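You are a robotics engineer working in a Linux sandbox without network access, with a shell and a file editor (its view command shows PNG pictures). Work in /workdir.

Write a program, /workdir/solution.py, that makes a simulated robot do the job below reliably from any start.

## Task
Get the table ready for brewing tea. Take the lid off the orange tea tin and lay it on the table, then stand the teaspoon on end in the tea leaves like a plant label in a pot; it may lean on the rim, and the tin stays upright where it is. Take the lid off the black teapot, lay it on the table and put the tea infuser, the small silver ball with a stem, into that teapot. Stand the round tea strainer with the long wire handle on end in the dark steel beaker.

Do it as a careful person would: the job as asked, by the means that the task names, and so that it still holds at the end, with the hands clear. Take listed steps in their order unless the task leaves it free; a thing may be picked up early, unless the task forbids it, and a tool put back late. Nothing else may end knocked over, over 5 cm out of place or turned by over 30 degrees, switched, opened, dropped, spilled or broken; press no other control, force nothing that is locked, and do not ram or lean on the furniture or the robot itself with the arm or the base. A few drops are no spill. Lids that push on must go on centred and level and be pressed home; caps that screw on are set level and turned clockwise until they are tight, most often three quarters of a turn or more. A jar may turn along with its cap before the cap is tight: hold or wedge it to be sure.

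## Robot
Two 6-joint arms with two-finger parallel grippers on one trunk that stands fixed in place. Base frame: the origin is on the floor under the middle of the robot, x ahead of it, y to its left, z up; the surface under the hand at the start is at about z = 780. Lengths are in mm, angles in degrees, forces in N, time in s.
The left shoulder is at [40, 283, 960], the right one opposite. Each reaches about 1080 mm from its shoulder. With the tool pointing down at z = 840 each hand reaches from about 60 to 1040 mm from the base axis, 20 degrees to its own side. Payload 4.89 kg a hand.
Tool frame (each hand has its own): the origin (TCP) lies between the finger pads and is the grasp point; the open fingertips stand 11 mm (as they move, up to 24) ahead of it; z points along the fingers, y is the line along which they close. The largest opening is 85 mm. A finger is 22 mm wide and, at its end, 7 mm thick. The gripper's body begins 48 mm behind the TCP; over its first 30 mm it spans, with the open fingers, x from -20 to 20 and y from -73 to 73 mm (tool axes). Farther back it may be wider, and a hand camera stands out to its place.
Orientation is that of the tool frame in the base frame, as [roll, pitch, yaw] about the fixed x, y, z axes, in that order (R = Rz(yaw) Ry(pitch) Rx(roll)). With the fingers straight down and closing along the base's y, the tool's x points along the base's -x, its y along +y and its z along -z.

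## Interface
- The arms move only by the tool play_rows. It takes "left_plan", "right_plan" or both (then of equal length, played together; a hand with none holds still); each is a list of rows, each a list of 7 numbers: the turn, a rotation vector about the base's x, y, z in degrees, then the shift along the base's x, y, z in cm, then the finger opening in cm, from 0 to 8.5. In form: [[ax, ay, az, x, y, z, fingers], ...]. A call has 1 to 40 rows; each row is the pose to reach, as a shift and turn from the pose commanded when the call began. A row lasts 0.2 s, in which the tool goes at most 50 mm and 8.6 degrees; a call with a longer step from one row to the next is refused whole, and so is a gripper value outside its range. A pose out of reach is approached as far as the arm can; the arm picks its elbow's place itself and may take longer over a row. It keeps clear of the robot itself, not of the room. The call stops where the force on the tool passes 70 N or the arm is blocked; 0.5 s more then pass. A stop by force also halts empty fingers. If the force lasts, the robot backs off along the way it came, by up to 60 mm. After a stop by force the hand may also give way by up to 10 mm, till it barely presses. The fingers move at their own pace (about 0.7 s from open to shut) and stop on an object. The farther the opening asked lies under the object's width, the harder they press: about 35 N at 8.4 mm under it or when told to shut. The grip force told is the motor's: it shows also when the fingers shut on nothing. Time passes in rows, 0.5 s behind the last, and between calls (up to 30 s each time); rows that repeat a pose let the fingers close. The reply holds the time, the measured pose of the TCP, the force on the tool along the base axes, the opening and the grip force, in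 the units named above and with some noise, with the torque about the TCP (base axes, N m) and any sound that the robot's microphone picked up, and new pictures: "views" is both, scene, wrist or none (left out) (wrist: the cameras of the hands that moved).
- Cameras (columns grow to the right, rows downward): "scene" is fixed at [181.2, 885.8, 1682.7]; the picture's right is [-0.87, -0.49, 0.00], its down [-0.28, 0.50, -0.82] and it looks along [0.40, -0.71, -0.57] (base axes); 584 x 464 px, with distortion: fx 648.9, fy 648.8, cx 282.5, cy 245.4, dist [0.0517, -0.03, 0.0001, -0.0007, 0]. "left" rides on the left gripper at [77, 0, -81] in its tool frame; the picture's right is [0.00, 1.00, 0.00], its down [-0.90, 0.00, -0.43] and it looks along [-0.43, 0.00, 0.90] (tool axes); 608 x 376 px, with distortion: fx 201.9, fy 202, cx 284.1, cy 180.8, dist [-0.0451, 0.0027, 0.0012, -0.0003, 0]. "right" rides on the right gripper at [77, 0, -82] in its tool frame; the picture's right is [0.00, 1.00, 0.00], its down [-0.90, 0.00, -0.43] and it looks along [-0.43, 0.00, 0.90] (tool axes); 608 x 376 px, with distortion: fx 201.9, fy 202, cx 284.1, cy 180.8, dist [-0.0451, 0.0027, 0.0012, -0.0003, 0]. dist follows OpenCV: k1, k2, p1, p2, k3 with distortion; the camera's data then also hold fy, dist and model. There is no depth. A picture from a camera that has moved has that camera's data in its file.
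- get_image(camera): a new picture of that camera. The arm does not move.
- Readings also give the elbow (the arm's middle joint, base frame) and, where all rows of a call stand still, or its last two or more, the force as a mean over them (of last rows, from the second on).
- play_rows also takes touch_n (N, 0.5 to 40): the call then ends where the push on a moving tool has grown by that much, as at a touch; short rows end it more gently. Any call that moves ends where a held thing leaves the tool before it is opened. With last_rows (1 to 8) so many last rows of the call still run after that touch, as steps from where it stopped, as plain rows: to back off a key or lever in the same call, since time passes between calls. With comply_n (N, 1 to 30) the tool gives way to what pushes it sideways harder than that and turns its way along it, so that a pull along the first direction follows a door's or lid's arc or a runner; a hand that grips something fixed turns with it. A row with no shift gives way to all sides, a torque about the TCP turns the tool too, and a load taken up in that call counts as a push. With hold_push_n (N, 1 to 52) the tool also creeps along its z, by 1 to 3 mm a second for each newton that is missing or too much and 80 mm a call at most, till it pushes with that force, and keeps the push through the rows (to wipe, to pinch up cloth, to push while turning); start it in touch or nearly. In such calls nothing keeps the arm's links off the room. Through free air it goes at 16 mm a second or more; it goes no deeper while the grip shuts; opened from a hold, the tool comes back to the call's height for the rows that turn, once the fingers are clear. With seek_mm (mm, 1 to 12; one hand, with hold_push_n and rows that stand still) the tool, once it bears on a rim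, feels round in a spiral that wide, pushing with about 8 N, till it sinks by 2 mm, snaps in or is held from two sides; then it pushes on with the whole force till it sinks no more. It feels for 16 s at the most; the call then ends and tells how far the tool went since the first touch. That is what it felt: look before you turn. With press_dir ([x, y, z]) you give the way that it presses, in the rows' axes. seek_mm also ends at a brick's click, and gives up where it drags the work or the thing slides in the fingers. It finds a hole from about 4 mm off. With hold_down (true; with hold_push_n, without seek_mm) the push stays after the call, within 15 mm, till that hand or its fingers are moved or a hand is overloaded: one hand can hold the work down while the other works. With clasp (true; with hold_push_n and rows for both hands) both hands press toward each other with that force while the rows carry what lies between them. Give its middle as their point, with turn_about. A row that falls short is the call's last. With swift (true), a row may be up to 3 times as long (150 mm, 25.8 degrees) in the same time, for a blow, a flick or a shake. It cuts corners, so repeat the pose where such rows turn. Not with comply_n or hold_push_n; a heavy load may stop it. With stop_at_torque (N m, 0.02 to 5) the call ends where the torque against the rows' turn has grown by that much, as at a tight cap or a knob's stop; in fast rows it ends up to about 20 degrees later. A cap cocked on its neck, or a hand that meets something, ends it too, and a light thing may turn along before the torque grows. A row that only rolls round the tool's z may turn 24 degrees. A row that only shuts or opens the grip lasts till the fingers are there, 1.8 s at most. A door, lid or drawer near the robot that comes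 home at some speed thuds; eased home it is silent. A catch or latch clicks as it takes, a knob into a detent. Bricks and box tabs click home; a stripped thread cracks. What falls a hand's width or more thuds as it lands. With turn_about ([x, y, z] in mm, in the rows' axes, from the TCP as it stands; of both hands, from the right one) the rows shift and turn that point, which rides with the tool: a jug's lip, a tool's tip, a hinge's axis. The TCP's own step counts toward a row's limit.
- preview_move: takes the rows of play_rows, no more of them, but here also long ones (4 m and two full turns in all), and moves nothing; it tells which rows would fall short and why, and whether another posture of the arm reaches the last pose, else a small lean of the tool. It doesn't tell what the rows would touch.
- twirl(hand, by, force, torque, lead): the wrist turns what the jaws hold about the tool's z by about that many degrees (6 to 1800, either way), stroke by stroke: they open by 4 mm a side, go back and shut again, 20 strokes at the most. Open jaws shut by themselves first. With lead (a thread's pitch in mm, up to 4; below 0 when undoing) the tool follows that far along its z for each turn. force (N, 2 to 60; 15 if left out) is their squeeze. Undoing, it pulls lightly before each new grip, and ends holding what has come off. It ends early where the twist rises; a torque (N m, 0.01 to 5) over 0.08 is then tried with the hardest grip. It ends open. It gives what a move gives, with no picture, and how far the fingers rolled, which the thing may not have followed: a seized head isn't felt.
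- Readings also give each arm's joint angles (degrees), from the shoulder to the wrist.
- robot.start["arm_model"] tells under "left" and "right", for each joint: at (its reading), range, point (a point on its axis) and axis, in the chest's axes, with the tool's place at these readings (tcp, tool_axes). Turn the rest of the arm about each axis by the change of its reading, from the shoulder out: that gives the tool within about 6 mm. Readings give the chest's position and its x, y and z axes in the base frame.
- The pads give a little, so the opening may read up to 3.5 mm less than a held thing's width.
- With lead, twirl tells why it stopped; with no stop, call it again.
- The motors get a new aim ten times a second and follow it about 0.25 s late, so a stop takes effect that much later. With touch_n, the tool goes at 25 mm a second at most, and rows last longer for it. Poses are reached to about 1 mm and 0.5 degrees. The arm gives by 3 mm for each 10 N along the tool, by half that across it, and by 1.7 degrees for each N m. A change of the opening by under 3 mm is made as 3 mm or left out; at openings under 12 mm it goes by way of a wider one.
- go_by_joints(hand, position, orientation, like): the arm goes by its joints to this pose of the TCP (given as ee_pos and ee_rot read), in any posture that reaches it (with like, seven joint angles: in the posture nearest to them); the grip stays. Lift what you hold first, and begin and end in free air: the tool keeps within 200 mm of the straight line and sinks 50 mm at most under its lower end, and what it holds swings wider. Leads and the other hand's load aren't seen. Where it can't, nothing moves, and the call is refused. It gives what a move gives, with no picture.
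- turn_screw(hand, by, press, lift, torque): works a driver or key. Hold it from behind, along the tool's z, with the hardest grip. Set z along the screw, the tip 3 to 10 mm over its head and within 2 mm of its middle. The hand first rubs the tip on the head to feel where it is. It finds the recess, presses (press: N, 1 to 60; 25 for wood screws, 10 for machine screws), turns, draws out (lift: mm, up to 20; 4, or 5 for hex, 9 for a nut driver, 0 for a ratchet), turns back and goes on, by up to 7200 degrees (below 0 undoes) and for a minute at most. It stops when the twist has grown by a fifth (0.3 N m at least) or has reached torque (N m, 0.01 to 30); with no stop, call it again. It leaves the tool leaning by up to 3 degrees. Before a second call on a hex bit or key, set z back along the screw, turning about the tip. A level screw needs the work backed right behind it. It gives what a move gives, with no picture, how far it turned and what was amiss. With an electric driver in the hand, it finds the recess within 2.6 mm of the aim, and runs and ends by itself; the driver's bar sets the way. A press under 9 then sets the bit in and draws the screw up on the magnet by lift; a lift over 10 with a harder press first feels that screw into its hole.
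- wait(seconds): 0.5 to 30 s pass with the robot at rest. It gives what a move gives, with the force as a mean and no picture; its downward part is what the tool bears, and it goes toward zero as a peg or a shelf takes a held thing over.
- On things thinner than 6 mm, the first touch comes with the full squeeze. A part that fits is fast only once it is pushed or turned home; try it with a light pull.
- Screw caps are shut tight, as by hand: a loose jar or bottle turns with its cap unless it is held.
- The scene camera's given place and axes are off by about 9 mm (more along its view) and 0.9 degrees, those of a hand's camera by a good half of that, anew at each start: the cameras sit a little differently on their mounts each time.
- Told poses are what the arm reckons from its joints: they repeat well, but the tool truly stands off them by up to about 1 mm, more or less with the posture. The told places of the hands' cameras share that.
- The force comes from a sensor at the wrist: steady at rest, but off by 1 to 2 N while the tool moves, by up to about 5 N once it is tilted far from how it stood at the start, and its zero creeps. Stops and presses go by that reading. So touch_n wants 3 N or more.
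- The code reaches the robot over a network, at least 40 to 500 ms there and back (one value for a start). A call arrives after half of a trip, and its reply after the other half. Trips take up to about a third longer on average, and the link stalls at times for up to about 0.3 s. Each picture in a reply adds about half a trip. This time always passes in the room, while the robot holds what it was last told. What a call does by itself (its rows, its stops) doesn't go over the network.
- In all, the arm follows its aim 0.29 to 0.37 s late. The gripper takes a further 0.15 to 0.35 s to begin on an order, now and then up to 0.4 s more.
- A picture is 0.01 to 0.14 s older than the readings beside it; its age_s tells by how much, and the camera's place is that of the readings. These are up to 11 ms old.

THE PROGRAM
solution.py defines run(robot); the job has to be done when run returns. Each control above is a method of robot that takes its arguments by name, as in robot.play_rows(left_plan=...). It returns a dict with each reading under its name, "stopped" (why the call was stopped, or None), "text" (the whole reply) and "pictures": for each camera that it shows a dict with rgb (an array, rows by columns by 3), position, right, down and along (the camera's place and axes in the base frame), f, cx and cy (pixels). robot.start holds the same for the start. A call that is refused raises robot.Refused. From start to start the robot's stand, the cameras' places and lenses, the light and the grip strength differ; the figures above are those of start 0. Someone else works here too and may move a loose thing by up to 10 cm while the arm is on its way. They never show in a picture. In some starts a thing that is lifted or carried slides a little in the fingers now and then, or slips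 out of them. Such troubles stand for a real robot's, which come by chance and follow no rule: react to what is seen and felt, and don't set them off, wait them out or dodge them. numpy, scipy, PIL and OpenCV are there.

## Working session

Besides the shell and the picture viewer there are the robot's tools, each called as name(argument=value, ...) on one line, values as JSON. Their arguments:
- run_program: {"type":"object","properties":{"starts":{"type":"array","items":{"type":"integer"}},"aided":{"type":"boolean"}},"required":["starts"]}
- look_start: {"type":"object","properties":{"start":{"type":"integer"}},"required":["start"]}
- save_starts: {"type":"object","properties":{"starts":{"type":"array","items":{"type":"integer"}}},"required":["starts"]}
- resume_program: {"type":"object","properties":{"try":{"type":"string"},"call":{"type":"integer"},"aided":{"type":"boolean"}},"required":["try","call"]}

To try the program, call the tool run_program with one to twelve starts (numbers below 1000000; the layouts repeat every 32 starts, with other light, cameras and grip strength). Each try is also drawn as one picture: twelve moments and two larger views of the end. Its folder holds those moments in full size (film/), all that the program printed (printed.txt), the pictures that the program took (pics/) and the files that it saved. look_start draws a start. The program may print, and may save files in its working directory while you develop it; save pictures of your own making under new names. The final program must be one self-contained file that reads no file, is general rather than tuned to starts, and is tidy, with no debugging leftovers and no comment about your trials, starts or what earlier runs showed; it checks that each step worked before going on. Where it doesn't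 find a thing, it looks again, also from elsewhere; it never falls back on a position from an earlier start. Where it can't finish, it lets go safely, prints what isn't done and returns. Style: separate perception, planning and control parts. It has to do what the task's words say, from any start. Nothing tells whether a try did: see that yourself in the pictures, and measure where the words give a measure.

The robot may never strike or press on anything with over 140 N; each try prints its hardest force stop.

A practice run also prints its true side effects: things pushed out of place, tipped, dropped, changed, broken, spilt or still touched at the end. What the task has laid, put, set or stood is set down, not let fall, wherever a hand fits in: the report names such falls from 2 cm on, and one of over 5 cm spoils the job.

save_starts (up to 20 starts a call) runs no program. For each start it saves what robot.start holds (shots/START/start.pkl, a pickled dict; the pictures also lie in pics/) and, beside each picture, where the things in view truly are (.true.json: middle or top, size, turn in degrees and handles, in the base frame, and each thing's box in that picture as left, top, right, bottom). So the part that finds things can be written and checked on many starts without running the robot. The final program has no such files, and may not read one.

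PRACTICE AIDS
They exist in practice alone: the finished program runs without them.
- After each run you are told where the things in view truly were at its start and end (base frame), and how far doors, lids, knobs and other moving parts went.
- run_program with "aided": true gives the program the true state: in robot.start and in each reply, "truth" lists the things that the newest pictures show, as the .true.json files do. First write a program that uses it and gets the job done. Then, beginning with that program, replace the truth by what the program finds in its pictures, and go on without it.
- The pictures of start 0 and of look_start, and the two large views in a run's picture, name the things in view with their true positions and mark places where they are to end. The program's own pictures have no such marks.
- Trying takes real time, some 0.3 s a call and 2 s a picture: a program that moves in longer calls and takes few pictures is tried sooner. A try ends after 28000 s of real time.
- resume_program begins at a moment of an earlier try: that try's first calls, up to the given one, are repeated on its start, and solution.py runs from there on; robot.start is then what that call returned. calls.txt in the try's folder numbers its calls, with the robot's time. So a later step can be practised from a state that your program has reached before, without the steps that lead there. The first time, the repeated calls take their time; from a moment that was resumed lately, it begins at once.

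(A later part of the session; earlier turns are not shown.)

```bash
cd /workdir/runs; ls; cd $(ls -d * | tail -1); sed -e "s/'size': [^]]*\], //" printed.txt | cut -c1-200 | head -30
```

```text
002_start1
004_start1
005_start1
006_start0
007_start0
008_start0
009_start3
010_start3
['beaker', 'infuser', 'spoon', 'strainer', 'teapot', 'teapot lid', 'tin', 'tin lid']
tin grips right [ 0.74  0.   -0.67] left [-0.  0. -1.] [ 1. -0. -0.]
  hold stop False
  hold 73.7
  lid stop False [0.3 0.1 0.4]
  lid 81.6
   lifted tin lid: tin lid in hand [0. 1. 6.] yaw -90.0 tilt 0 w 81.6 tcp [880. 151. 943.]
   over spot tin lid: tin lid in hand [ 0. -0. 10.] yaw -90.0 tilt 0 w 81.6 tcp [940. 391. 830.]
  set tin lid True [0.2 0.3 4.8]
  laid {'name': 'lid', 'centre': [940.0, 391.0, 789.0], 'yaw': -90.0, 'tilt': 0, 'foot_top_z': [780.0, 798.0]}
  down spoon left [ 0.57 -0.   -0.82] True [-0.3 -0.2 -1.1]
  grip spoon 8.4 [ 0.   1.7 -0.7]
   lifted spoon: spoon in hand [26.  0. 42.] yaw 90.0 tilt 2 w 8.4 tcp [710. 135. 856.]
  plant [ 0.79 -0.26 -0.55] [866. 154. 899.]
   over tin: spoon in hand [25.  0. 43.] yaw -9.0 tilt 92 w 8.4 tcp [ 865.  154. 1034.]
   in tin: spoon in hand [25. -0. 42.] yaw -9.0 tilt 92 w 8.4 tcp [866. 155. 988.]
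  plant stop True [-0.4  0.5 -1.1]
   planted: spoon in hand [25.  0. 42.] yaw -10.0 tilt 92 w 8.4 tcp [866. 155. 898.]
  spoon {'name': 'teaspoon', 'centre': [883.0, 143.0, 855.0], 'yaw': 52.0, 'tilt': 92, 'foot_top_z': [784.0, 926.0], 'handles': [[882.0, 141.0, 874.0]]}
  down teapot lid right [ 0.  0. -1.] False [-0.1  0.3  0.1]
  grip teapot lid 18.0 [ 0.1 -0.3  0.7]
   lifted teapot lid: teapot lid in hand [-1. -0. 30.] yaw -90.0 tilt 0 w 18.0 tcp [ 829. -150.  966.]
   over spot teapot lid: teapot lid in hand [-0. -0. 30.] yaw -90.0 tilt 0 w 18.0 tcp [ 709. -270.  863.]
  set teapot lid True [ 0.3  0.3 -0.3]
  laid {'name': 'teapot lid', 'centre': [710.0, -270.0, 798.0], 'yaw': -90.0, 'tilt': 0, 'foot_top_z': [780.0, 816.0], 'handles': [[710.0, -270.0, 812.0]]}
  down infuser right [ 0.  0. -1.] False [-0.6  0.1 -0.2]
  grip infuser 16.1 [ 0.1 -0.2  0.5]
   lifted infuser: infuser in hand [-1.  0. 62.] yaw -90.0 tilt 0 w 16.1 tcp [ 649. -150.  947.]
   over teapot: infuser in hand [-0.  0. 61.] yaw -90.0 tilt 0 w 16.1 tcp [ 829. -150. 1028.]
  infuser stop True [-0.2 -0.1  0.6]
```

```bash
cd /workdir; ls; ls dev dev/src runs; cat dev/src/10_geometry.py dev/src/50_control.py
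```

```text
dev
pics
runs
shots
solution.py
start0
dev:
common.py
e1.py
e2.py
e3.py
e4.py
e5.py
explib.py
kin.py
m0.png
m1.png
mont.py
src
stub_20.py
stub_60.py
z.png
zoom.py

dev/src:
10_geometry.py
40_planning.py
50_control.py

runs:
002_start1
004_start1
005_start1
006_start0
007_start0
008_start0
009_start3
010_start3
"""Sets the table for brewing tea with a two-armed robot.

Parts: geometry, perception (what lies where), planning (which poses and
paths are free), control (rows for the arms) and the job itself.
Lengths are in mm and angles in degrees; poses are in the base frame.
"""
from collections import namedtuple

import cv2
import numpy as np
from scipy.optimize import least_squares
from scipy.spatial.transform import Rotation

# =============================================================================
# Geometry
# =============================================================================

TABLE = 780.0
UP = np.array([0.0, 0.0, 1.0])
HANDS = ("left", "right")


class Trouble(Exception):
    """A step did not go as planned; the message says how."""


def vec(x, y, z):
    return np.array([x, y, z], float)


def unit(v):
    return v / np.linalg.norm(v, axis=-1, keepdims=True)


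def turn(axis, degrees):
    """The rotation by so many degrees about an axis."""
    return Rotation.from_rotvec(np.radians(degrees) * unit(np.asarray(axis, float))).as_matrix()


def turn_vector(R):
    return Rotation.from_matrix(R).as_rotvec(degrees=True)


def level(heading):
    """The horizontal direction with this heading."""
    return vec(np.cos(np.radians(heading)), np.sin(np.radians(heading)), 0)


def heading_of(v):
    return float(np.degrees(np.arctan2(v[1], v[0])))


class Pose(namedtuple("Pose", "p R")):
    """A frame: its origin p and its axes, the columns of R."""

    def __matmul__(self, other):
        return Pose(self.p + self.R @ other.p, self.R @ other.R)

    def inverse(self):
        return Pose(-self.R.T @ self.p, self.R.T)

    def at(self, points):
        """Where points given in this frame lie."""
        return self.p + np.asarray(points, float) @ self.R.T

    def shifted(self, by):
        return Pose(self.p + by, self.R)

    def turned(self, R, about):
        return Pose(about + R @ (self.p - about), R @ self.R)

    def backed(self, by):
        """Drawn back along its own z."""
        return self.shifted(-by * self.R[:, 2])

    @property
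    def yaw(self):
        return heading_of(self.R[:, 0])


def standing(x, y, yaw=0.0, height=0.0):
    """The frame of a thing that stands upright at some height over the table."""
    return Pose(vec(x, y, TABLE + height), turn(UP, yaw))


def aimed(heading, slope):
    """Tool axes that point along heading and down by slope, the camera underneath.

    Past a slope of 90 the tool points back, toward its camera's side.
    """
    z = level(heading) * np.cos(np.radians(slope)) - UP * np.sin(np.radians(slope))
    y = level(heading + 90)
    return np.column_stack([np.cross(y, z), y, z])


def fingertip(opening):
    """How far the fingertips stand ahead of the TCP at this opening."""
    return float(np.sqrt(57.15 ** 2 - (opening / 2 - 5.2) ** 2) - 32.6)


# =============================================================================
# Control
# =============================================================================

class Hand:
    """Plays rows on one arm and keeps its readings."""

    def __init__(self, robot, name):
        self.robot, self.name = robot, name
        self._read(robot.start)
        self.aim = self.pose                 # the pose last commanded
        self.asked = min(self.opening, 85.0)  # the opening last commanded
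        self.load = None                     # balls over the held thing, in the tool frame

    def _read(self, reply):
        name = self.name
        self.pose = Pose(np.array(reply[f"{name}_ee_pos"], float),
                         Rotation.from_euler("xyz", reply[f"{name}_ee_rot"], degrees=True).as_matrix())
        self.joints = np.delete(np.array(reply[f"{name}_joint angles"], float), 2)
        self.opening = float(reply[f"{name}_width"])
        self.force = np.array(reply[f"{name}_ft_force"], float)
        self.torque = np.array(reply[f"{name}_torque"], float)

    def _call(self, poses, **options):
        rows = [[*map(float, turn_vector(pose.R @ self.aim.R.T)),
                 *map(float, (pose.p - self.aim.p) / 10), self.asked / 10] for pose in poses]
        reply = self.robot.play_rows(**{f"{self.name}_plan": rows}, views="none", **options)
        self._read(reply)
        self.aim = self.pose if reply["stopped"] else poses[-1]
        return reply["stopped"]

    def play(self, poses, **options):
        """Goes through poses a row apart; returns why it stopped, or None."""
        for first in range(0, len(poses), 22):
            stopped = self._call(poses[first:first + 22], **options)
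            if stopped:
                return stopped
        if np.linalg.norm(self.pose.p - self.aim.p) > 12:
            self.aim = self.pose
            return "it fell short"
        return None

    def follow(self, poses):
        """Goes through free air."""
        stopped = self.play(straight(self.aim, poses[0]) + poses[1:])
        if stopped:
            raise Trouble(f"the {self.name} hand stopped on its way: {stopped}")

    def move(self, goal, step=20.0):
        self.follow(straight(self.aim, goal, step))

    def feel(self, goal, step=4.0, force=4.0, about=None):
        """Goes slowly to a goal; returns whether something stopped it before."""
        return bool(self.play(straight(self.aim, goal, step, 2.0, about), touch_n=force))

    def fingers(self, opening):
        """Opens or shuts the fingers; returns the opening that they come to."""
        self.asked = float(opening)
        self._call([self.aim] * 3)
        return self.opening

    def picture(self):
        reply = self.robot.get_image(camera=self.name)
        return reply["pictures"][self.name]
```

```bash
cd /workdir; cat dev/src/40_planning.py
```

```text
# =============================================================================
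# Planning
# =============================================================================

ROW_STEP, ROW_TURN = 40.0, 7.5      # the longest row that is planned
AMPLE, LEAST = 25.0, 6.0            # clearances: all that is wanted, the least accepted


class Arm:
    """Kinematics of one arm, in its posture with the elbow up."""

    UPPER, FORE, ASIDE, WRIST, HAND = 425.0, 392.0, 134.0, 100.0, 242.0

    def __init__(self, name, start):
        model = start["arm_model"][name]
        self.side = 1 if name == "right" else -1
        self.base = np.array(start["chest position"]) + model["point"][0]
        self.limits = np.delete(np.array(model["range"]), 2, axis=0)
        self.limits[2, 0] = 8.0      # keep off the stretched elbow
        self.limits[4, 0] = 20.0     # and off the straight wrist

    def _plane(self, swing):
        along = level(self.side * swing)
        return along, np.cross(UP, along)

    def joints(self, pose):
        """The six joint angles for a tool pose, or None if it is out of reach."""
        x, z = pose.R[:, 0], pose.R[:, 2]
        wrist = pose.p - self.HAND * z - self.base
        radius = np.hypot(wrist[0], wrist[1])
        if radius < 2 * self.ASIDE:
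            return None
        swing = self.side * heading_of(wrist) - np.degrees(np.arcsin(self.ASIDE / radius))
        along, across = self._plane(swing)
        link = np.cross(z, across)
        link /= np.linalg.norm(link) + 1e-9
        r, _, h = np.array([along, across, UP]) @ (wrist - self.WRIST * link)
        cosine = (r * r + h * h - self.UPPER ** 2 - self.FORE ** 2) / (2 * self.UPPER * self.FORE)
        if abs(cosine) > 1:
            return None
        elbow = np.arccos(cosine)
        shoulder = np.arctan2(r, h) - np.arctan2(self.FORE * np.sin(elbow),
                                                 self.UPPER + self.FORE * cosine)
        pitch = shoulder + elbow - np.arctan2(link @ along, link[2]) + np.pi / 2
        bend = np.arctan2(z @ np.cross(across, link), self.side * z @ across)
        roll = self.side * np.arctan2(np.cross(-link, x) @ z, -link @ x)
        q = np.r_[swing, np.degrees([shoulder, elbow, pitch, bend, roll])]
        q[3] = (q[3] + 76) % 360 - 76
        inside = (q > self.limits[:, 0] + 1) & (q < self.limits[:, 1] - 1)
        return q if inside.all() else None

    def body(self, q):
        """The tool pose at these joint angles, and balls (x, y, z, r) that cover the arm."""
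        along, across = self._plane(q[0])
        inward = self.side * across

        def leaning(angle):
            return np.sin(np.radians(angle)) * along + np.cos(np.radians(angle)) * UP

        elbow = self.base + self.UPPER * leaning(q[1])
        first = elbow + self.FORE * leaning(q[1] + q[2]) + self.ASIDE * inward
        link = leaning(q[1] + q[2] - q[3] + 90)
        wrist = first + self.WRIST * link
        bend, roll = np.radians(q[4]), np.radians(self.side * q[5])
        z = np.cos(bend) * inward + np.sin(bend) * np.cross(across, link)
        x = -np.cos(roll) * link - np.sin(roll) * np.cross(z, link)
        tubes = ((self.base + 138 * inward, elbow + 138 * inward, 56, 9),
                 (elbow + 150 * inward, elbow + 20 * inward, 60, 4),
                 (elbow + 7 * inward, first - 127 * inward, 44, 11),
                 (first - 147 * inward, first + 5 * inward, 43, 6),
                 (first - 15 * link, wrist, 43, 5),
                 (wrist - 20 * z, wrist + 100 * z, 43, 5))
        balls = np.vstack([np.column_stack([np.linspace(a, b, n), np.full(n, r)])
                           for a, b, r, n in tubes])
        return Pose(wrist + self.HAND * z, np.column_stack([x, np.cross(z, x), z])), balls


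def gripper_balls(opening):
    """Balls that cover the gripper and its camera in the tool frame; the last four are the fingers."""
    half, tip = opening / 2, fingertip(opening)
    balls = [(0, 0, -120, 42), (0, 0, -90, 38), (0, -18, -66, 22), (0, 18, -66, 22),
             (83, 0, -95, 21), (55, 0, -108, 12)]
    for side in (-1, 1):
        balls += [(0, side * (half + 17), tip - 54, 19), (0, side * (45 + half / 4), -62, 19),
                  (0, side * 52, -84, 18)]
    balls += [(0, side * (half + 5), tip - back, 11) for side in (-1, 1) for back in (11, 28)]
    return np.array(balls, float)


def moved_balls(pose, balls):
    return np.column_stack([pose.at(balls[:, :3]), balls[:, 3]])


def gap_between(balls, others):
    apart = np.linalg.norm(balls[:, None, :3] - others[None, :, :3], axis=2)
    return (apart - balls[:, None, 3] - others[None, :, 3]).min()


def gap_to_posts(balls, posts):
    """The gap between balls and upright cylinders (x, y, top, r) that stand on the table."""
    if not len(posts):
        return np.inf
    beside = np.linalg.norm(balls[:, None, :2] - posts[None, :, :2], axis=2) - posts[None, :, 3]
    above = balls[:, None, 2] - posts[None, :, 2]
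    apart = np.where((beside > 0) & (above > 0), np.hypot(beside, above), np.maximum(beside, above))
    return (apart - balls[:, None, 3]).min()


def straight(start, goal, step=ROW_STEP, turn_step=ROW_TURN, about=None):
    """Poses a row apart on the straight way; it is the way of the point about (tool frame)."""
    about = np.zeros(3) if about is None else about
    way, spin = goal.at(about) - start.at(about), turn_vector(goal.R @ start.R.T)
    rows = max(1, int(np.ceil(max(np.linalg.norm(goal.p - start.p) / step,
                                  np.linalg.norm(spin) / turn_step))))
    poses = []
    for part in np.arange(1, rows + 1) / rows:
        R = Rotation.from_rotvec(part * spin, degrees=True).as_matrix() @ start.R
        poses.append(Pose(start.at(about) + part * way - R @ about, R))
    return poses


class Planner:
    """Judges poses and finds paths among the things whose places are known."""

    def __init__(self, start, places, hands):
        self.arms = {name: Arm(name, start) for name in HANDS}
        self.places, self.hands = places, hands

    def posts(self, without=()):
        found = [SHAPES[thing].posts(pose) for thing, pose in self.places.items()
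                 if thing not in without]
        return np.vstack(found) if found else np.zeros((0, 4))

    def balls(self, name, pose, opening):
        """Balls over a whole arm at a tool pose, or None if that is out of reach."""
        q = self.arms[name].joints(pose)
        if q is None:
            return None
        return np.vstack([self.arms[name].body(q)[1], moved_balls(pose, gripper_balls(opening))])

    def present_balls(self, name):
        hand = self.hands[name]
        return np.vstack([self.arms[name].body(hand.joints)[1],
                          moved_balls(hand.pose, gripper_balls(hand.opening))])

    def room(self, name, poses, opening, without=(), load=None, other=None):
        """The least clearance over some tool poses; minus infinity if one is out of reach.

        without: things that may be touched; load: balls of a held thing in the
        tool frame; other: balls of the other arm.
        """
        posts, least = self.posts(without), np.inf
        for pose in poses:
            balls = self.balls(name, pose, opening)
            if balls is None:
                return -np.inf
            least = min(least, (balls[:-4, 2] - balls[:-4, 3]).min() - TABLE)
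            if load is not None:
                balls = np.vstack([balls, moved_balls(pose, load)])
            least = min(least, gap_to_posts(balls, posts))
            if other is not None:
                least = min(least, gap_between(balls, other) - 12)
        return least

    @staticmethod
    def best(options, what):
        """The choice of the option (room, cost, choice) with most room for its cost."""
        options = [option for option in options if option[0] >= LEAST]
        if not options:
            raise Trouble(f"there is no room to {what}")
        return max(options, key=lambda option: min(option[0], AMPLE) - option[1])[2]

    # ----- paths -----

    def _raised(self, name, pose, height):
        """The pose lifted to a height, and drawn in as far as the arm needs for that."""
        arm = self.arms[name]
        inward = unit((arm.base - pose.p) * (1, 1, 0))
        for drawn in range(0, 300, 20):
            lifted = pose.shifted(max(0, height - pose.p[2]) * UP + drawn * inward)
            if arm.joints(lifted) is not None:
                return lifted
        return pose

    def _by_joints(self, name, a, b):
        """Poses a row apart on the way from joint angles a to b."""
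        arm = self.arms[name]
        rows = 1
        while True:
            poses = [arm.body(q)[0] for q in np.linspace(a, b, rows + 1)]
            excess = max(max(np.linalg.norm(v.p - u.p) / ROW_STEP,
                             np.linalg.norm(turn_vector(v.R @ u.R.T)) / ROW_TURN)
                         for u, v in zip(poses, poses[1:]))
            if excess <= 1:
                return poses[1:]
            rows = max(rows + 1, int(rows * excess))

    def path(self, name, goal):
        """The lowest roomy path from where a hand is to a goal."""
        arm, hand = self.arms[name], self.hands[name]
        other = self.present_balls(other_hand(name))
        if arm.joints(goal) is None:
            raise Trouble(f"the {name} hand cannot reach its goal")

        def room(poses):
            least = self.room(name, poses, hand.opening, load=hand.load, other=other)
            if hand.load is not None:
                low = min((pose.at(hand.load[:, :3])[:, 2] - hand.load[:, 3]).min() for pose in poses)
                least = min(least, low - TABLE)
            return least

        wanted = min(AMPLE, room([hand.pose]), room([goal])) - 2
        ways = [[]]
        for height in TABLE + np.array([120, 160, 200, 250, 300, 360, 420]):
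            if height > min(hand.pose.p[2], goal.p[2]):
                ways.append([self._raised(name, pose, height) for pose in (hand.pose, goal)])
        ways.append([ways[-1][0], resting(name), ways[-1][1]] if ways[-1] else [resting(name)])
        options = []
        for way in ways:
            stops = [hand.joints] + [arm.joints(pose) for pose in way + [goal]]
            stops = [q for q in stops if q is not None]
            poses = [pose for a, b in zip(stops, stops[1:]) if np.abs(b - a).max() > 0.2
                     for pose in self._by_joints(name, a, b)] or [goal]
            options.append((room(poses), 0, poses))
            if options[-1][0] >= max(wanted, 0):
                return poses
        return self.best(options, f"move the {name} hand")

    # ----- places to work from -----

    def view(self, point, distance, names=HANDS, heading=0):
        """A hand and a pose from which its camera sees a point from about that far."""
        options = []
        for name in names:
            for slope in (90, 75, 60):
                for swing in (0, -30, 30):
                    R = aimed(heading + swing, slope)
                    for further in (0, 40):
                        pose = Pose(point - R @ (CAMERA_AT + (distance + further) * CAMERA_AIM), R)
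                        cost = ((90 - slope) + abs(swing) + further) / 10
                        cost += np.linalg.norm(point - self.arms[name].base) / 40
                        options.append((self.room(name, [pose], 85), cost, (name, pose)))
        return self.best(options, "look from")

    def tin_grips(self, tin):
        """Hands and poses for holding the tin's body and for pulling its lid off."""
        holds, pulls = [], []
        for name in HANDS:
            for heading in tin.yaw + np.arange(4) * 90:
                for slope, height in ((35, 55), (42, 55), (42, 50), (30, 58)):
                    grip = Pose(tin.p + height * UP - 18 * level(heading), aimed(heading, slope))
                    room = self.room(name, [grip, grip.backed(35), grip.backed(70)], 85,
                                     without=("tin", "tin lid"))
                    if room >= LEAST:
                        holds.append((room, abs(slope - 35) / 3, name, grip,
                                      self.balls(name, grip, 74)))
                for slope in (90, 80, 70, 60, 50, 100, 110, 120, 130):
                    R = aimed(heading, slope)
                    grip = Pose(tin.p + TIN_LID_GRIP * UP - (fingertip(85) - 3) * R[:, 2], R)
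                    room = self.room(name, [grip, grip.shifted(55 * UP)], 85,
                                     without=("tin", "tin lid"))
                    if room >= LEAST:
                        pulls.append((room, abs(slope - 90) / 3, name, grip,
                                      self.balls(name, grip, 85)))
        options = [(min(hold[0], pull[0], gap_between(hold[4], pull[4]) - 12), hold[1] + pull[1],
                    (hold[2], hold[3], pull[2], pull[3]))
                   for hold in holds for pull in pulls if hold[2] != pull[2]]
        return self.best(options, "hold the tin with both hands")

    def grip(self, thing, grips, opening, without=(), then=None):
        """The best hand and grip out of grips, a list of (cost, tool pose in the thing's frame).

        then(name, grip) is the room that the hand has where it takes the thing.
        """
        place, options = self.places[thing], []
        for name in HANDS:
            far = np.linalg.norm(place.p - self.arms[name].base) / 40
            for cost, grip in grips:
                pose = place @ grip
                room = self.room(name, [pose, pose.shifted(50 * UP)], opening,
                                 without=(thing, *without))
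                if room >= LEAST and then is not None:
                    room = min(room, then(name, grip))
                options.append((room, cost + far, (name, grip)))
        return self.best(options, f"take the {thing}")

    def laying(self, name, thing, held, radius, is_bare):
        """The tool pose that lays a held thing on the nearest free spot of the table."""
        hand, posts = self.hands[name], self.posts()
        now = hand.pose @ held
        near, far = posts[:, :2].min(axis=0) - (0, 130), posts[:, :2].max(axis=0) + 130
        steps = np.arange(-400, 401, 20)
        spots = now.p[:2] + np.stack(np.meshgrid(steps, steps), -1).reshape(-1, 2)
        spots = spots[((spots > near + radius) & (spots < far)).all(axis=1)]
        free = (np.linalg.norm(spots[:, None] - posts[None, :, :2], axis=2) - posts[:, 3]).min(axis=1)
        spots, free = spots[free > radius + 35], free[free > radius + 35]
        costs = np.linalg.norm(spots - now.p[:2], axis=1) - 3 * np.minimum(free - radius, 70)
        other, options = self.present_balls(other_hand(name)), []
        for spot in spots[np.argsort(costs)]:
            pose = standing(*spot, now.yaw) @ held.inverse()
            room = self.room(name, [pose, pose.shifted(40 * UP), pose.shifted(110 * UP)], 85,
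                             other=other)
            if room >= LEAST and is_bare(spot, radius + 15):
                options.append((room, len(options) / 4, pose))
                if room >= AMPLE:
                    break
        return self.best(options, f"lay the {thing} down")

    def standing_in(self, name, vessel, foot, axis, foot_place, opening, lean=0.0):
        """Options (room, cost, pose) for standing a held thing on end in a vessel.

        foot and axis: the thing's lower end and the way toward it, in the tool
        frame; foot_place(heading): where the foot goes with the tool on that heading.
        """
        options = []
        down = Rotation.align_vectors([vec(0, 0, -1), vec(1, 0, 0)], [axis, vec(-1, 0, 0)],
                                      weights=[np.inf, 1])[0].as_matrix()
        outward = heading_of(self.places[vessel].p - self.arms[name].base)
        for swing in range(-90, 91, 15):
            R = turn(UP, outward + swing) @ down
            pose = Pose(foot_place(outward + swing) - R @ foot, R)
            leant = pose.turned(turn(level(outward + swing + 90), -lean), pose.at(foot))
            room = self.room(name, [pose.shifted(135 * UP), pose.shifted(60 * UP), pose, leant,
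                                    leant.backed(60)], opening, without=(vessel,))
            options.append((room, abs(swing) / 15, pose))
        return options


def other_hand(name):
    return HANDS[1 - HANDS.index(name)]


def resting(name):
    """Where a hand waits, clear of the work."""
    return Pose(vec(470, 400 if name == "left" else -400, TABLE + 340), aimed(0, 90))
```

```bash
cd /workdir; cat dev/stub_20.py dev/stub_60.py dev/common.py dev/mont.py
```

```text
import pickle
CAMERA_AT, CAMERA_AIM = vec(77, 0, -81), unit(vec(-0.26, 0, 0.96))
TIN_LID_GRIP = 105.0
class Shape:
    def __init__(s, balls): s.balls = np.array(balls, float)
    def posts(s, pose):
        b = moved_balls(pose, s.balls); b[:, 2] += s.tops; return b
def shape(rows):
    rows=np.array(rows,float); s=Shape(rows[:,:4]); s.tops=rows[:,4]; return s
SHAPES = {
 "tin": shape([(a,b,100,18,13) for a in (-20,0,20) for b in (-20,0,20)]),
 "tin lid": shape([(a,b,9,14,9) for a in (-28,0,28) for b in (-28,0,28)]),
 "spoon": shape([(x,0,6,8,6) for x in range(-62,25,14)]+[(38,0,7,15,7),(55,0,7,15,7)]),
 "strainer": shape([(x,0,4+(x+88)*.25,9,3) for x in range(-84,20,15)]+[(51,0,26,34,20),(85,0,45,9,3)]),
 "beaker": shape([(0,0,66,39,39)]),
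 "teapot": shape([(0,0,50,63,57),(75,0,50,18,18),(102,0,92,15,15),(-80,0,75,14,20),(-100,0,70,14,20)]),
 "teapot lid": shape([(a,b,12,20,10) for a,b in ((20,0),(-20,0),(0,20),(0,-20),(14,14),(-14,14),(14,-14),(-14,-14))]+[(0,0,27,9,9)]),
 "infuser": shape([(0,0,21,23,22),(0,0,60,8,8),(0,0,80,8,8),(0,0,101,9,9)]),
}
TRUE={"tin":"tea tin","tin lid":"lid","spoon":"teaspoon","strainer":"tea strainer","beaker":"steel beaker","teapot":"dark teapot","teapot lid":"teapot lid","infuser":"tea infuser"}
class Sight:
    def __init__(s, robot, hands):
        s.robot, s.hands, s.places, s.n, s.truth = robot, hands, {}, 0, {}
        s.take(robot.start); s.held=set()
    def take(s, reply):
        for k,n in TRUE.items():
            for t in reply['truth']:
                if t['name']==n and 'centre' in t: s.truth[k]=t
    def pose(s,k):
        t=s.truth[k]; c=t['centre']; yaw=t['yaw']
        if k=='teapot': yaw+=180; c=np.array(c)-3*level(yaw)
        if k in('tin','tin lid'): yaw=(yaw+45)%90-45
        return standing(c[0],c[1],yaw,max(0,t['foot_top_z'][0]-780))
    def snap(s,name,tag):
        r=s.robot.get_image(camera=name); s.take(r); h=s.hands[name]
        p=dict(r['pictures'][name]); p.update(tag=tag,hand=name,truth=dict(s.truth),seen=[t['name'] for t in r['truth']],
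            tool={n:(x.pose.p,x.pose.R,x.opening,x.joints) for n,x in s.hands.items()},holding=(h.thing if h.load is not None else None))
        p['png']=cv2.imencode('.png',p.pop('rgb'))[1].tobytes()
        pickle.dump(p,open(f'd{s.n:03d}.pkl','wb')); s.n+=1
        if h.load is not None:
            k=h.thing; t=s.truth[k]; print(f"   {tag}: {k} in hand", h.pose.inverse().at(t['centre']).round(), 'yaw',t['yaw'],'tilt',t['tilt'],'w',h.opening, 'tcp',h.pose.p.round())
    def locate(s,name,k,tag):
        s.snap(name,tag); new=s.pose(k); d=np.linalg.norm(new.p-s.places[k].p) if k in s.places else 0
        if d>2: print('   MOVED',k,tag,round(d),s.truth[k], 'tcp',s.hands[name].pose.p.round())
        s.places[k]=new; return d

class Job:
    def __init__(s, robot):
        s.robot=robot
        s.hands={n:Hand(robot,n) for n in HANDS}
        s.sight=Sight(robot,s.hands); s.places=s.sight.places
        s.plan=Planner(robot.start,s.places,s.hands)
    def go(s,name,goal):
        s.hands[name].follow(s.plan.path(name,goal))
    def use(s,name):
        o=other_hand(name)
        if np.linalg.norm(s.hands[o].pose.p-resting(o).p)>20: s.go(o,resting(o))
        return s.hands[name]
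    def survey(s):
        for name in ('right','left'):
            side=1 if name=='left' else -1
            s.use(name)
            for k,(x,y,z,hd,sl) in enumerate(((540,200,1080,0,90),(760,180,1030,0,85),(680,200,1040,-90*side,90),(640,200,1030,0,60))):
                s.go(name,Pose(vec(x,side*y,z),aimed(hd,sl))); s.sight.snap(name,f'survey{k}')
        for k in TRUE:
            if k in s.sight.truth: s.places[k]=s.sight.pose(k)
        print(sorted(s.places))
    def inspect(s,k,h=0,name=None):
        name,pose=s.plan.view(s.places[k].p+h*UP,190,*([[name]] if name else []))
        s.use(name); s.go(name,pose); s.sight.locate(name,k,'inspect '+k)
    def hold(s,hand,k):
        held=hand.pose.inverse()@s.places.pop(k)
        hand.load=moved_balls(held,SHAPES[k].balls); hand.thing=k; return held
    def lay(s,hand,k,held,radius,opening):
        pose=s.plan.laying(hand.name,k,held,radius,lambda *a:True)
        s.go(hand.name,pose.shifted(35*UP)); s.sight.snap(hand.name,'over spot '+k)
        t=hand.feel(pose.shifted(-8*UP)); print('  set',k,t,(hand.pose.p-pose.p).round(1))
        hand.fingers(opening); hand.load=None
        hand.move(hand.aim.shifted(60*UP)); s.sight.locate(hand.name,k,'laid '+k); print('  laid',s.sight.truth[k])
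    def open_tin(s):
        s.inspect('tin lid',18); s.places['tin']=s.sight.pose('tin')
        hn,hg,pn,pg=s.plan.tin_grips(s.places['tin']); H,P=s.hands[hn],s.hands[pn]
        print('tin grips',hn,hg.R[:,2].round(2),pn,pg.R[:,2].round(2),pg.R[:,0].round(2))
        s.go(pn,pg.shifted(55*UP)); s.sight.locate(pn,'tin lid','hover lid')
        s.go(hn,hg.backed(75)); s.sight.locate(hn,'tin','before hold')
        print('  hold stop',H.feel(hg,5,5)); s.sight.locate(pn,'tin lid','held tin')
        print('  hold',H.fingers(0))
        P.move(pg.shifted(24*UP)); s.sight.locate(pn,'tin lid','near lid')
        print('  lid stop',P.feel(pg,3,4),(P.pose.p-pg.p).round(1)); s.sight.locate(pn,'tin lid','at lid')
        print('  lid',P.fingers(0))
        held=s.hold(P,'tin lid')
        P.move(P.aim.shifted(12*UP),2); P.move(P.aim.shifted(38*UP),10); s.sight.snap(pn,'lifted tin lid')
        s.lay(P,'tin lid',held,50,85)
        H.fingers(85); H.move(hg.backed(75),10)
    def take(s,k,grips,opening,without=(),then=None,touch=False,lift=50):
        for attempt in range(4):
            name,grip=s.plan.grip(k,grips,opening,without,then); hand=s.use(name)
            pose=s.places[k]@grip
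            hand.asked=opening
            s.go(name,pose.shifted(50*UP))
            if s.sight.locate(name,k,'hover '+k)>2: continue
            t=hand.feel(pose.shifted(-3*UP*touch),4,3 if touch else 4); print('  down',k,name,grip.R[:,2].round(2),t,(hand.pose.p-pose.p).round(1))
            if touch: hand.move(hand.aim.shifted(1.2*UP))
            if s.sight.locate(name,k,'at '+k)>2: hand.move(hand.aim.shifted(50*UP)); continue
            print('  grip',k,hand.fingers(0),hand.force)
            held=s.hold(hand,k)
            hand.move(hand.aim.shifted(lift*UP),10); s.sight.snap(name,'lifted '+k)
            return hand,held
    def plant_spoon(s):
        s.inspect('tin',113); s.inspect('spoon',5)
        grips=[]
        for tilt in (35,30,25,20):
            R=aimed(180,90+tilt); low=fingertip(12)*R[:,2]-11*R[:,0]
            grips.append(((35-tilt)/2,Pose(vec(-40,0,0)-low,R)))
        def options(name,held):
            foot=held.at((70,0,7)); axis=unit(foot-held.at((-70,0,3)))
            return s.plan.standing_in(name,'tin',foot,axis,lambda h:s.places['tin'].p+4*UP+8*level(h),25)
        hand,held=s.take('spoon',grips,28,then=lambda n,g:max(o[0] for o in options(n,g.inverse())),touch=True)
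        pose=s.plan.best(options(hand.name,held),'plant'); print('  plant',pose.R[:,2].round(2),pose.p.round())
        s.go(hand.name,pose.shifted(135*UP)); s.sight.locate(hand.name,'tin','over tin')
        hand.feel(pose.shifted(90*UP),5,4); s.sight.snap(hand.name,'in tin')
        print('  plant stop',hand.feel(pose.shifted(-3*UP),4,3),(hand.pose.p-pose.p).round(1)); s.sight.snap(hand.name,'planted')
        hand.fingers(28); hand.load=None; hand.move(hand.aim.backed(60),10); s.sight.snap(hand.name,'released spoon'); print('  spoon',s.sight.truth['spoon'])
        s.places['spoon']=Pose(s.places['tin'].p+75*UP,turn((0,1,0),90))
        s.inspect('tin',113)
    def knob_grips(s,height,opening):
        return [(abs(h)/30+(90-sl)/3,Pose(height*UP-(fingertip(opening)-5)*aimed(h,sl)[:,2],aimed(h,sl))) for h in range(-90,91,30) for sl in (90,75)]
    def open_teapot(s):
        s.inspect('teapot lid',25); s.places['teapot lid']=standing(*s.places['teapot lid'].p[:2],0,98)
        orig=s.sight.pose
        s.sight.pose=lambda k:(Pose(orig(k).p,np.eye(3)) if k in('teapot lid','infuser') else orig(k))
        hand,held=s.take('teapot lid',s.knob_grips(28,17),45,without=('teapot',),lift=40)
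        s.lay(hand,'teapot lid',held,39,45)
    def put_infuser(s):
        s.inspect('teapot',107); s.inspect('infuser',50)
        hand,held=s.take('infuser',s.knob_grips(97,15),45)
        pose=standing(*s.places['teapot'].p[:2],(hand.pose@held).yaw,7)@held.inverse()
        s.go(hand.name,pose.shifted(125*UP)); s.sight.locate(hand.name,'teapot','over teapot')
        print('  infuser stop',hand.feel(pose.shifted(-6*UP),4,3),(hand.pose.p-pose.p).round(1)); s.sight.snap(hand.name,'infuser in')
        hand.fingers(26); hand.load=None; hand.move(hand.aim.shifted(60*UP),10); s.sight.snap(hand.name,'released infuser'); print('  infuser',s.sight.truth['infuser'])
    def stand_strainer(s):
        s.inspect('beaker',105); s.inspect('strainer',30)
        grips=[]
        for tilt in (30,25,20,35):
            R=aimed(0,90+tilt); grips.append((abs(30-tilt)/2,Pose(vec(51,0,37)-2*R[:,2],R)))
        lean=12
        def options(name,held):
            foot=held.at((-92,0,2)); axis=unit(foot-held.at((51,0,37)))
            return s.plan.standing_in(name,'beaker',foot,axis,lambda h:s.places['beaker'].p+4*UP-10*level(h),85,lean)
        hand,held=s.take('strainer',grips,85,then=lambda n,g:max(o[0] for o in options(n,g.inverse())))
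        pose=s.plan.best(options(hand.name,held),'stand'); print('  stand',pose.R[:,2].round(2),pose.p.round())
        s.go(hand.name,pose.shifted(135*UP)); s.sight.locate(hand.name,'beaker','over beaker')
        print('  stand stop',hand.feel(pose.shifted(-5*UP),4,3),(hand.pose.p-pose.p).round(1)); s.sight.snap(hand.name,'strainer in')
        foot=held.at((-92,0,2)); up=hand.aim.shifted(0.7*UP)
        leant=up.turned(turn(level(heading_of(up.R[:,2])+90),-lean),up.at(foot))
        print('  lean stop',hand.feel(leant,4,3,foot)); s.sight.snap(hand.name,'strainer leant')
        hand.fingers(85); hand.load=None; hand.move(hand.aim.backed(60),10); s.sight.snap(hand.name,'released strainer'); print('  strainer',s.sight.truth['strainer'])
        hand.move(hand.aim.backed(60),20); s.robot.wait(seconds=10); s.sight.snap(hand.name,'stood strainer'); print('  strainer',s.sight.truth['strainer'])

def run(robot):
    j=Job(robot)
    j.survey()
    for step in (j.open_tin,j.plant_spoon,j.open_teapot,j.put_infuser,j.stand_strainer):
        try: step()
        except Trouble as e:
            print('TROUBLE',step.__name__,e)
            for n,h in j.hands.items():
                print(n,h.pose.p,h.opening); j.sight.snap(n,'trouble'); 
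            robot.wait(seconds=2); j.sight.take(robot.get_image(camera='scene'))
            for k,t in j.sight.truth.items(): print('   ',t)
            return
import pickle, json, numpy as np, cv2
def load(s):
    d=pickle.load(open(f'/workdir/shots/{s}/start.pkl','rb'))
    t={}
    for c in ('scene','left','right'):
        for th in json.load(open(f'/workdir/shots/{s}/pics/000_{c}.true.json'))['things']:
            t.setdefault(th['name'],th)
    return d,t
def pic(path):
    c=json.load(open(path[:-4]+'.json')); c={k:(np.array(v) if isinstance(v,list) else v) for k,v in c.items()}
    c['rgb']=cv2.imread(path)[...,::-1].copy(); return c
def proj(c,P):
    d=np.asarray(P,float)-c['position']; z=d@c['along']; x=d@c['right']/z; y=d@c['down']/z
    k1,k2,p1,p2,k3=c['dist']; r2=x*x+y*y; g=1+k1*r2+k2*r2*r2+k3*r2**3
    return np.stack([c['f']*(x*g+2*p1*x*y+p2*(r2+2*x*x))+c['cx'],c['fy']*(y*g+p1*(r2+2*y*y)+2*p2*x*y)+c['cy']],-1)
def gam(im,g=0.6): return (255*(im/255.)**g).astype(np.uint8)
def rect(c,o,u,v,ur,vr,s=4,g=0.6,grid=10):
    """plane through o; picture right=u, up=v"""
    U,V=np.meshgrid(np.arange(ur[0],ur[1],1/s),np.arange(vr[1],vr[0],-1/s))
    P=np.array(o,float)+U[...,None]*np.array(u,float)+V[...,None]*np.array(v,float)
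    m=proj(c,P).astype(np.float32); im=gam(cv2.remap(c['rgb'],m[...,0],m[...,1],cv2.INTER_CUBIC),g).copy()
    if grid:
      for a in range(int(np.ceil(ur[0]/grid))*grid,ur[1],grid):
        x=int((a-ur[0])*s)
        if a%(2*grid)==0: cv2.putText(im,str(a),(x-8,12),0,0.38,(0,255,255),1)
        for b in range(int(np.ceil(vr[0]/grid))*grid,vr[1],grid):
            y=int((vr[1]-b)*s); cv2.circle(im,(x,y),1 if (a and b) else 2,(0,255,0),-1)
            if b%(2*grid)==0: cv2.putText(im,str(b),(0,y+4),0,0.38,(0,255,255),1)
    return im
def sheet(ims,cols,out='z.png'):
    H=max(i.shape[0] for i in ims);W=max(i.shape[1] for i in ims)
    ims=[np.pad(i,((0,H-i.shape[0]),(0,W-i.shape[1]),(0,0))) for i in ims]
    while len(ims)%cols: ims.append(ims[0]*0)
    cv2.imwrite(out,np.vstack([np.hstack(ims[i:i+cols]) for i in range(0,len(ims),cols)])[...,::-1])
import sys,cv2,numpy as np
# usage: mont.py out cols scale gamma files...
out,cols,sc,g=sys.argv[1],int(sys.argv[2]),float(sys.argv[3]),float(sys.argv[4])
ims=[]
for f in sys.argv[5:]:
    im=cv2.imread(f); im=(255*(im/255.)**g).astype(np.uint8)
    im=cv2.resize(im,None,fx=sc,fy=sc,interpolation=cv2.INTER_CUBIC if sc>1 else cv2.INTER_AREA)
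    cv2.putText(im,f.split('/')[-1][:-4],(4,16),0,0.5,(0,255,255),1); ims.append(im)
H=max(i.shape[0] for i in ims);W=max(i.shape[1] for i in ims)
ims=[np.pad(i,((0,H-i.shape[0]),(0,W-i.shape[1]),(0,0))) for i in ims]
while len(ims)%cols: ims.append(ims[0]*0)
cv2.imwrite(out,np.vstack([np.hstack(ims[i:i+cols]) for i in range(0,len(ims),cols)]))
```

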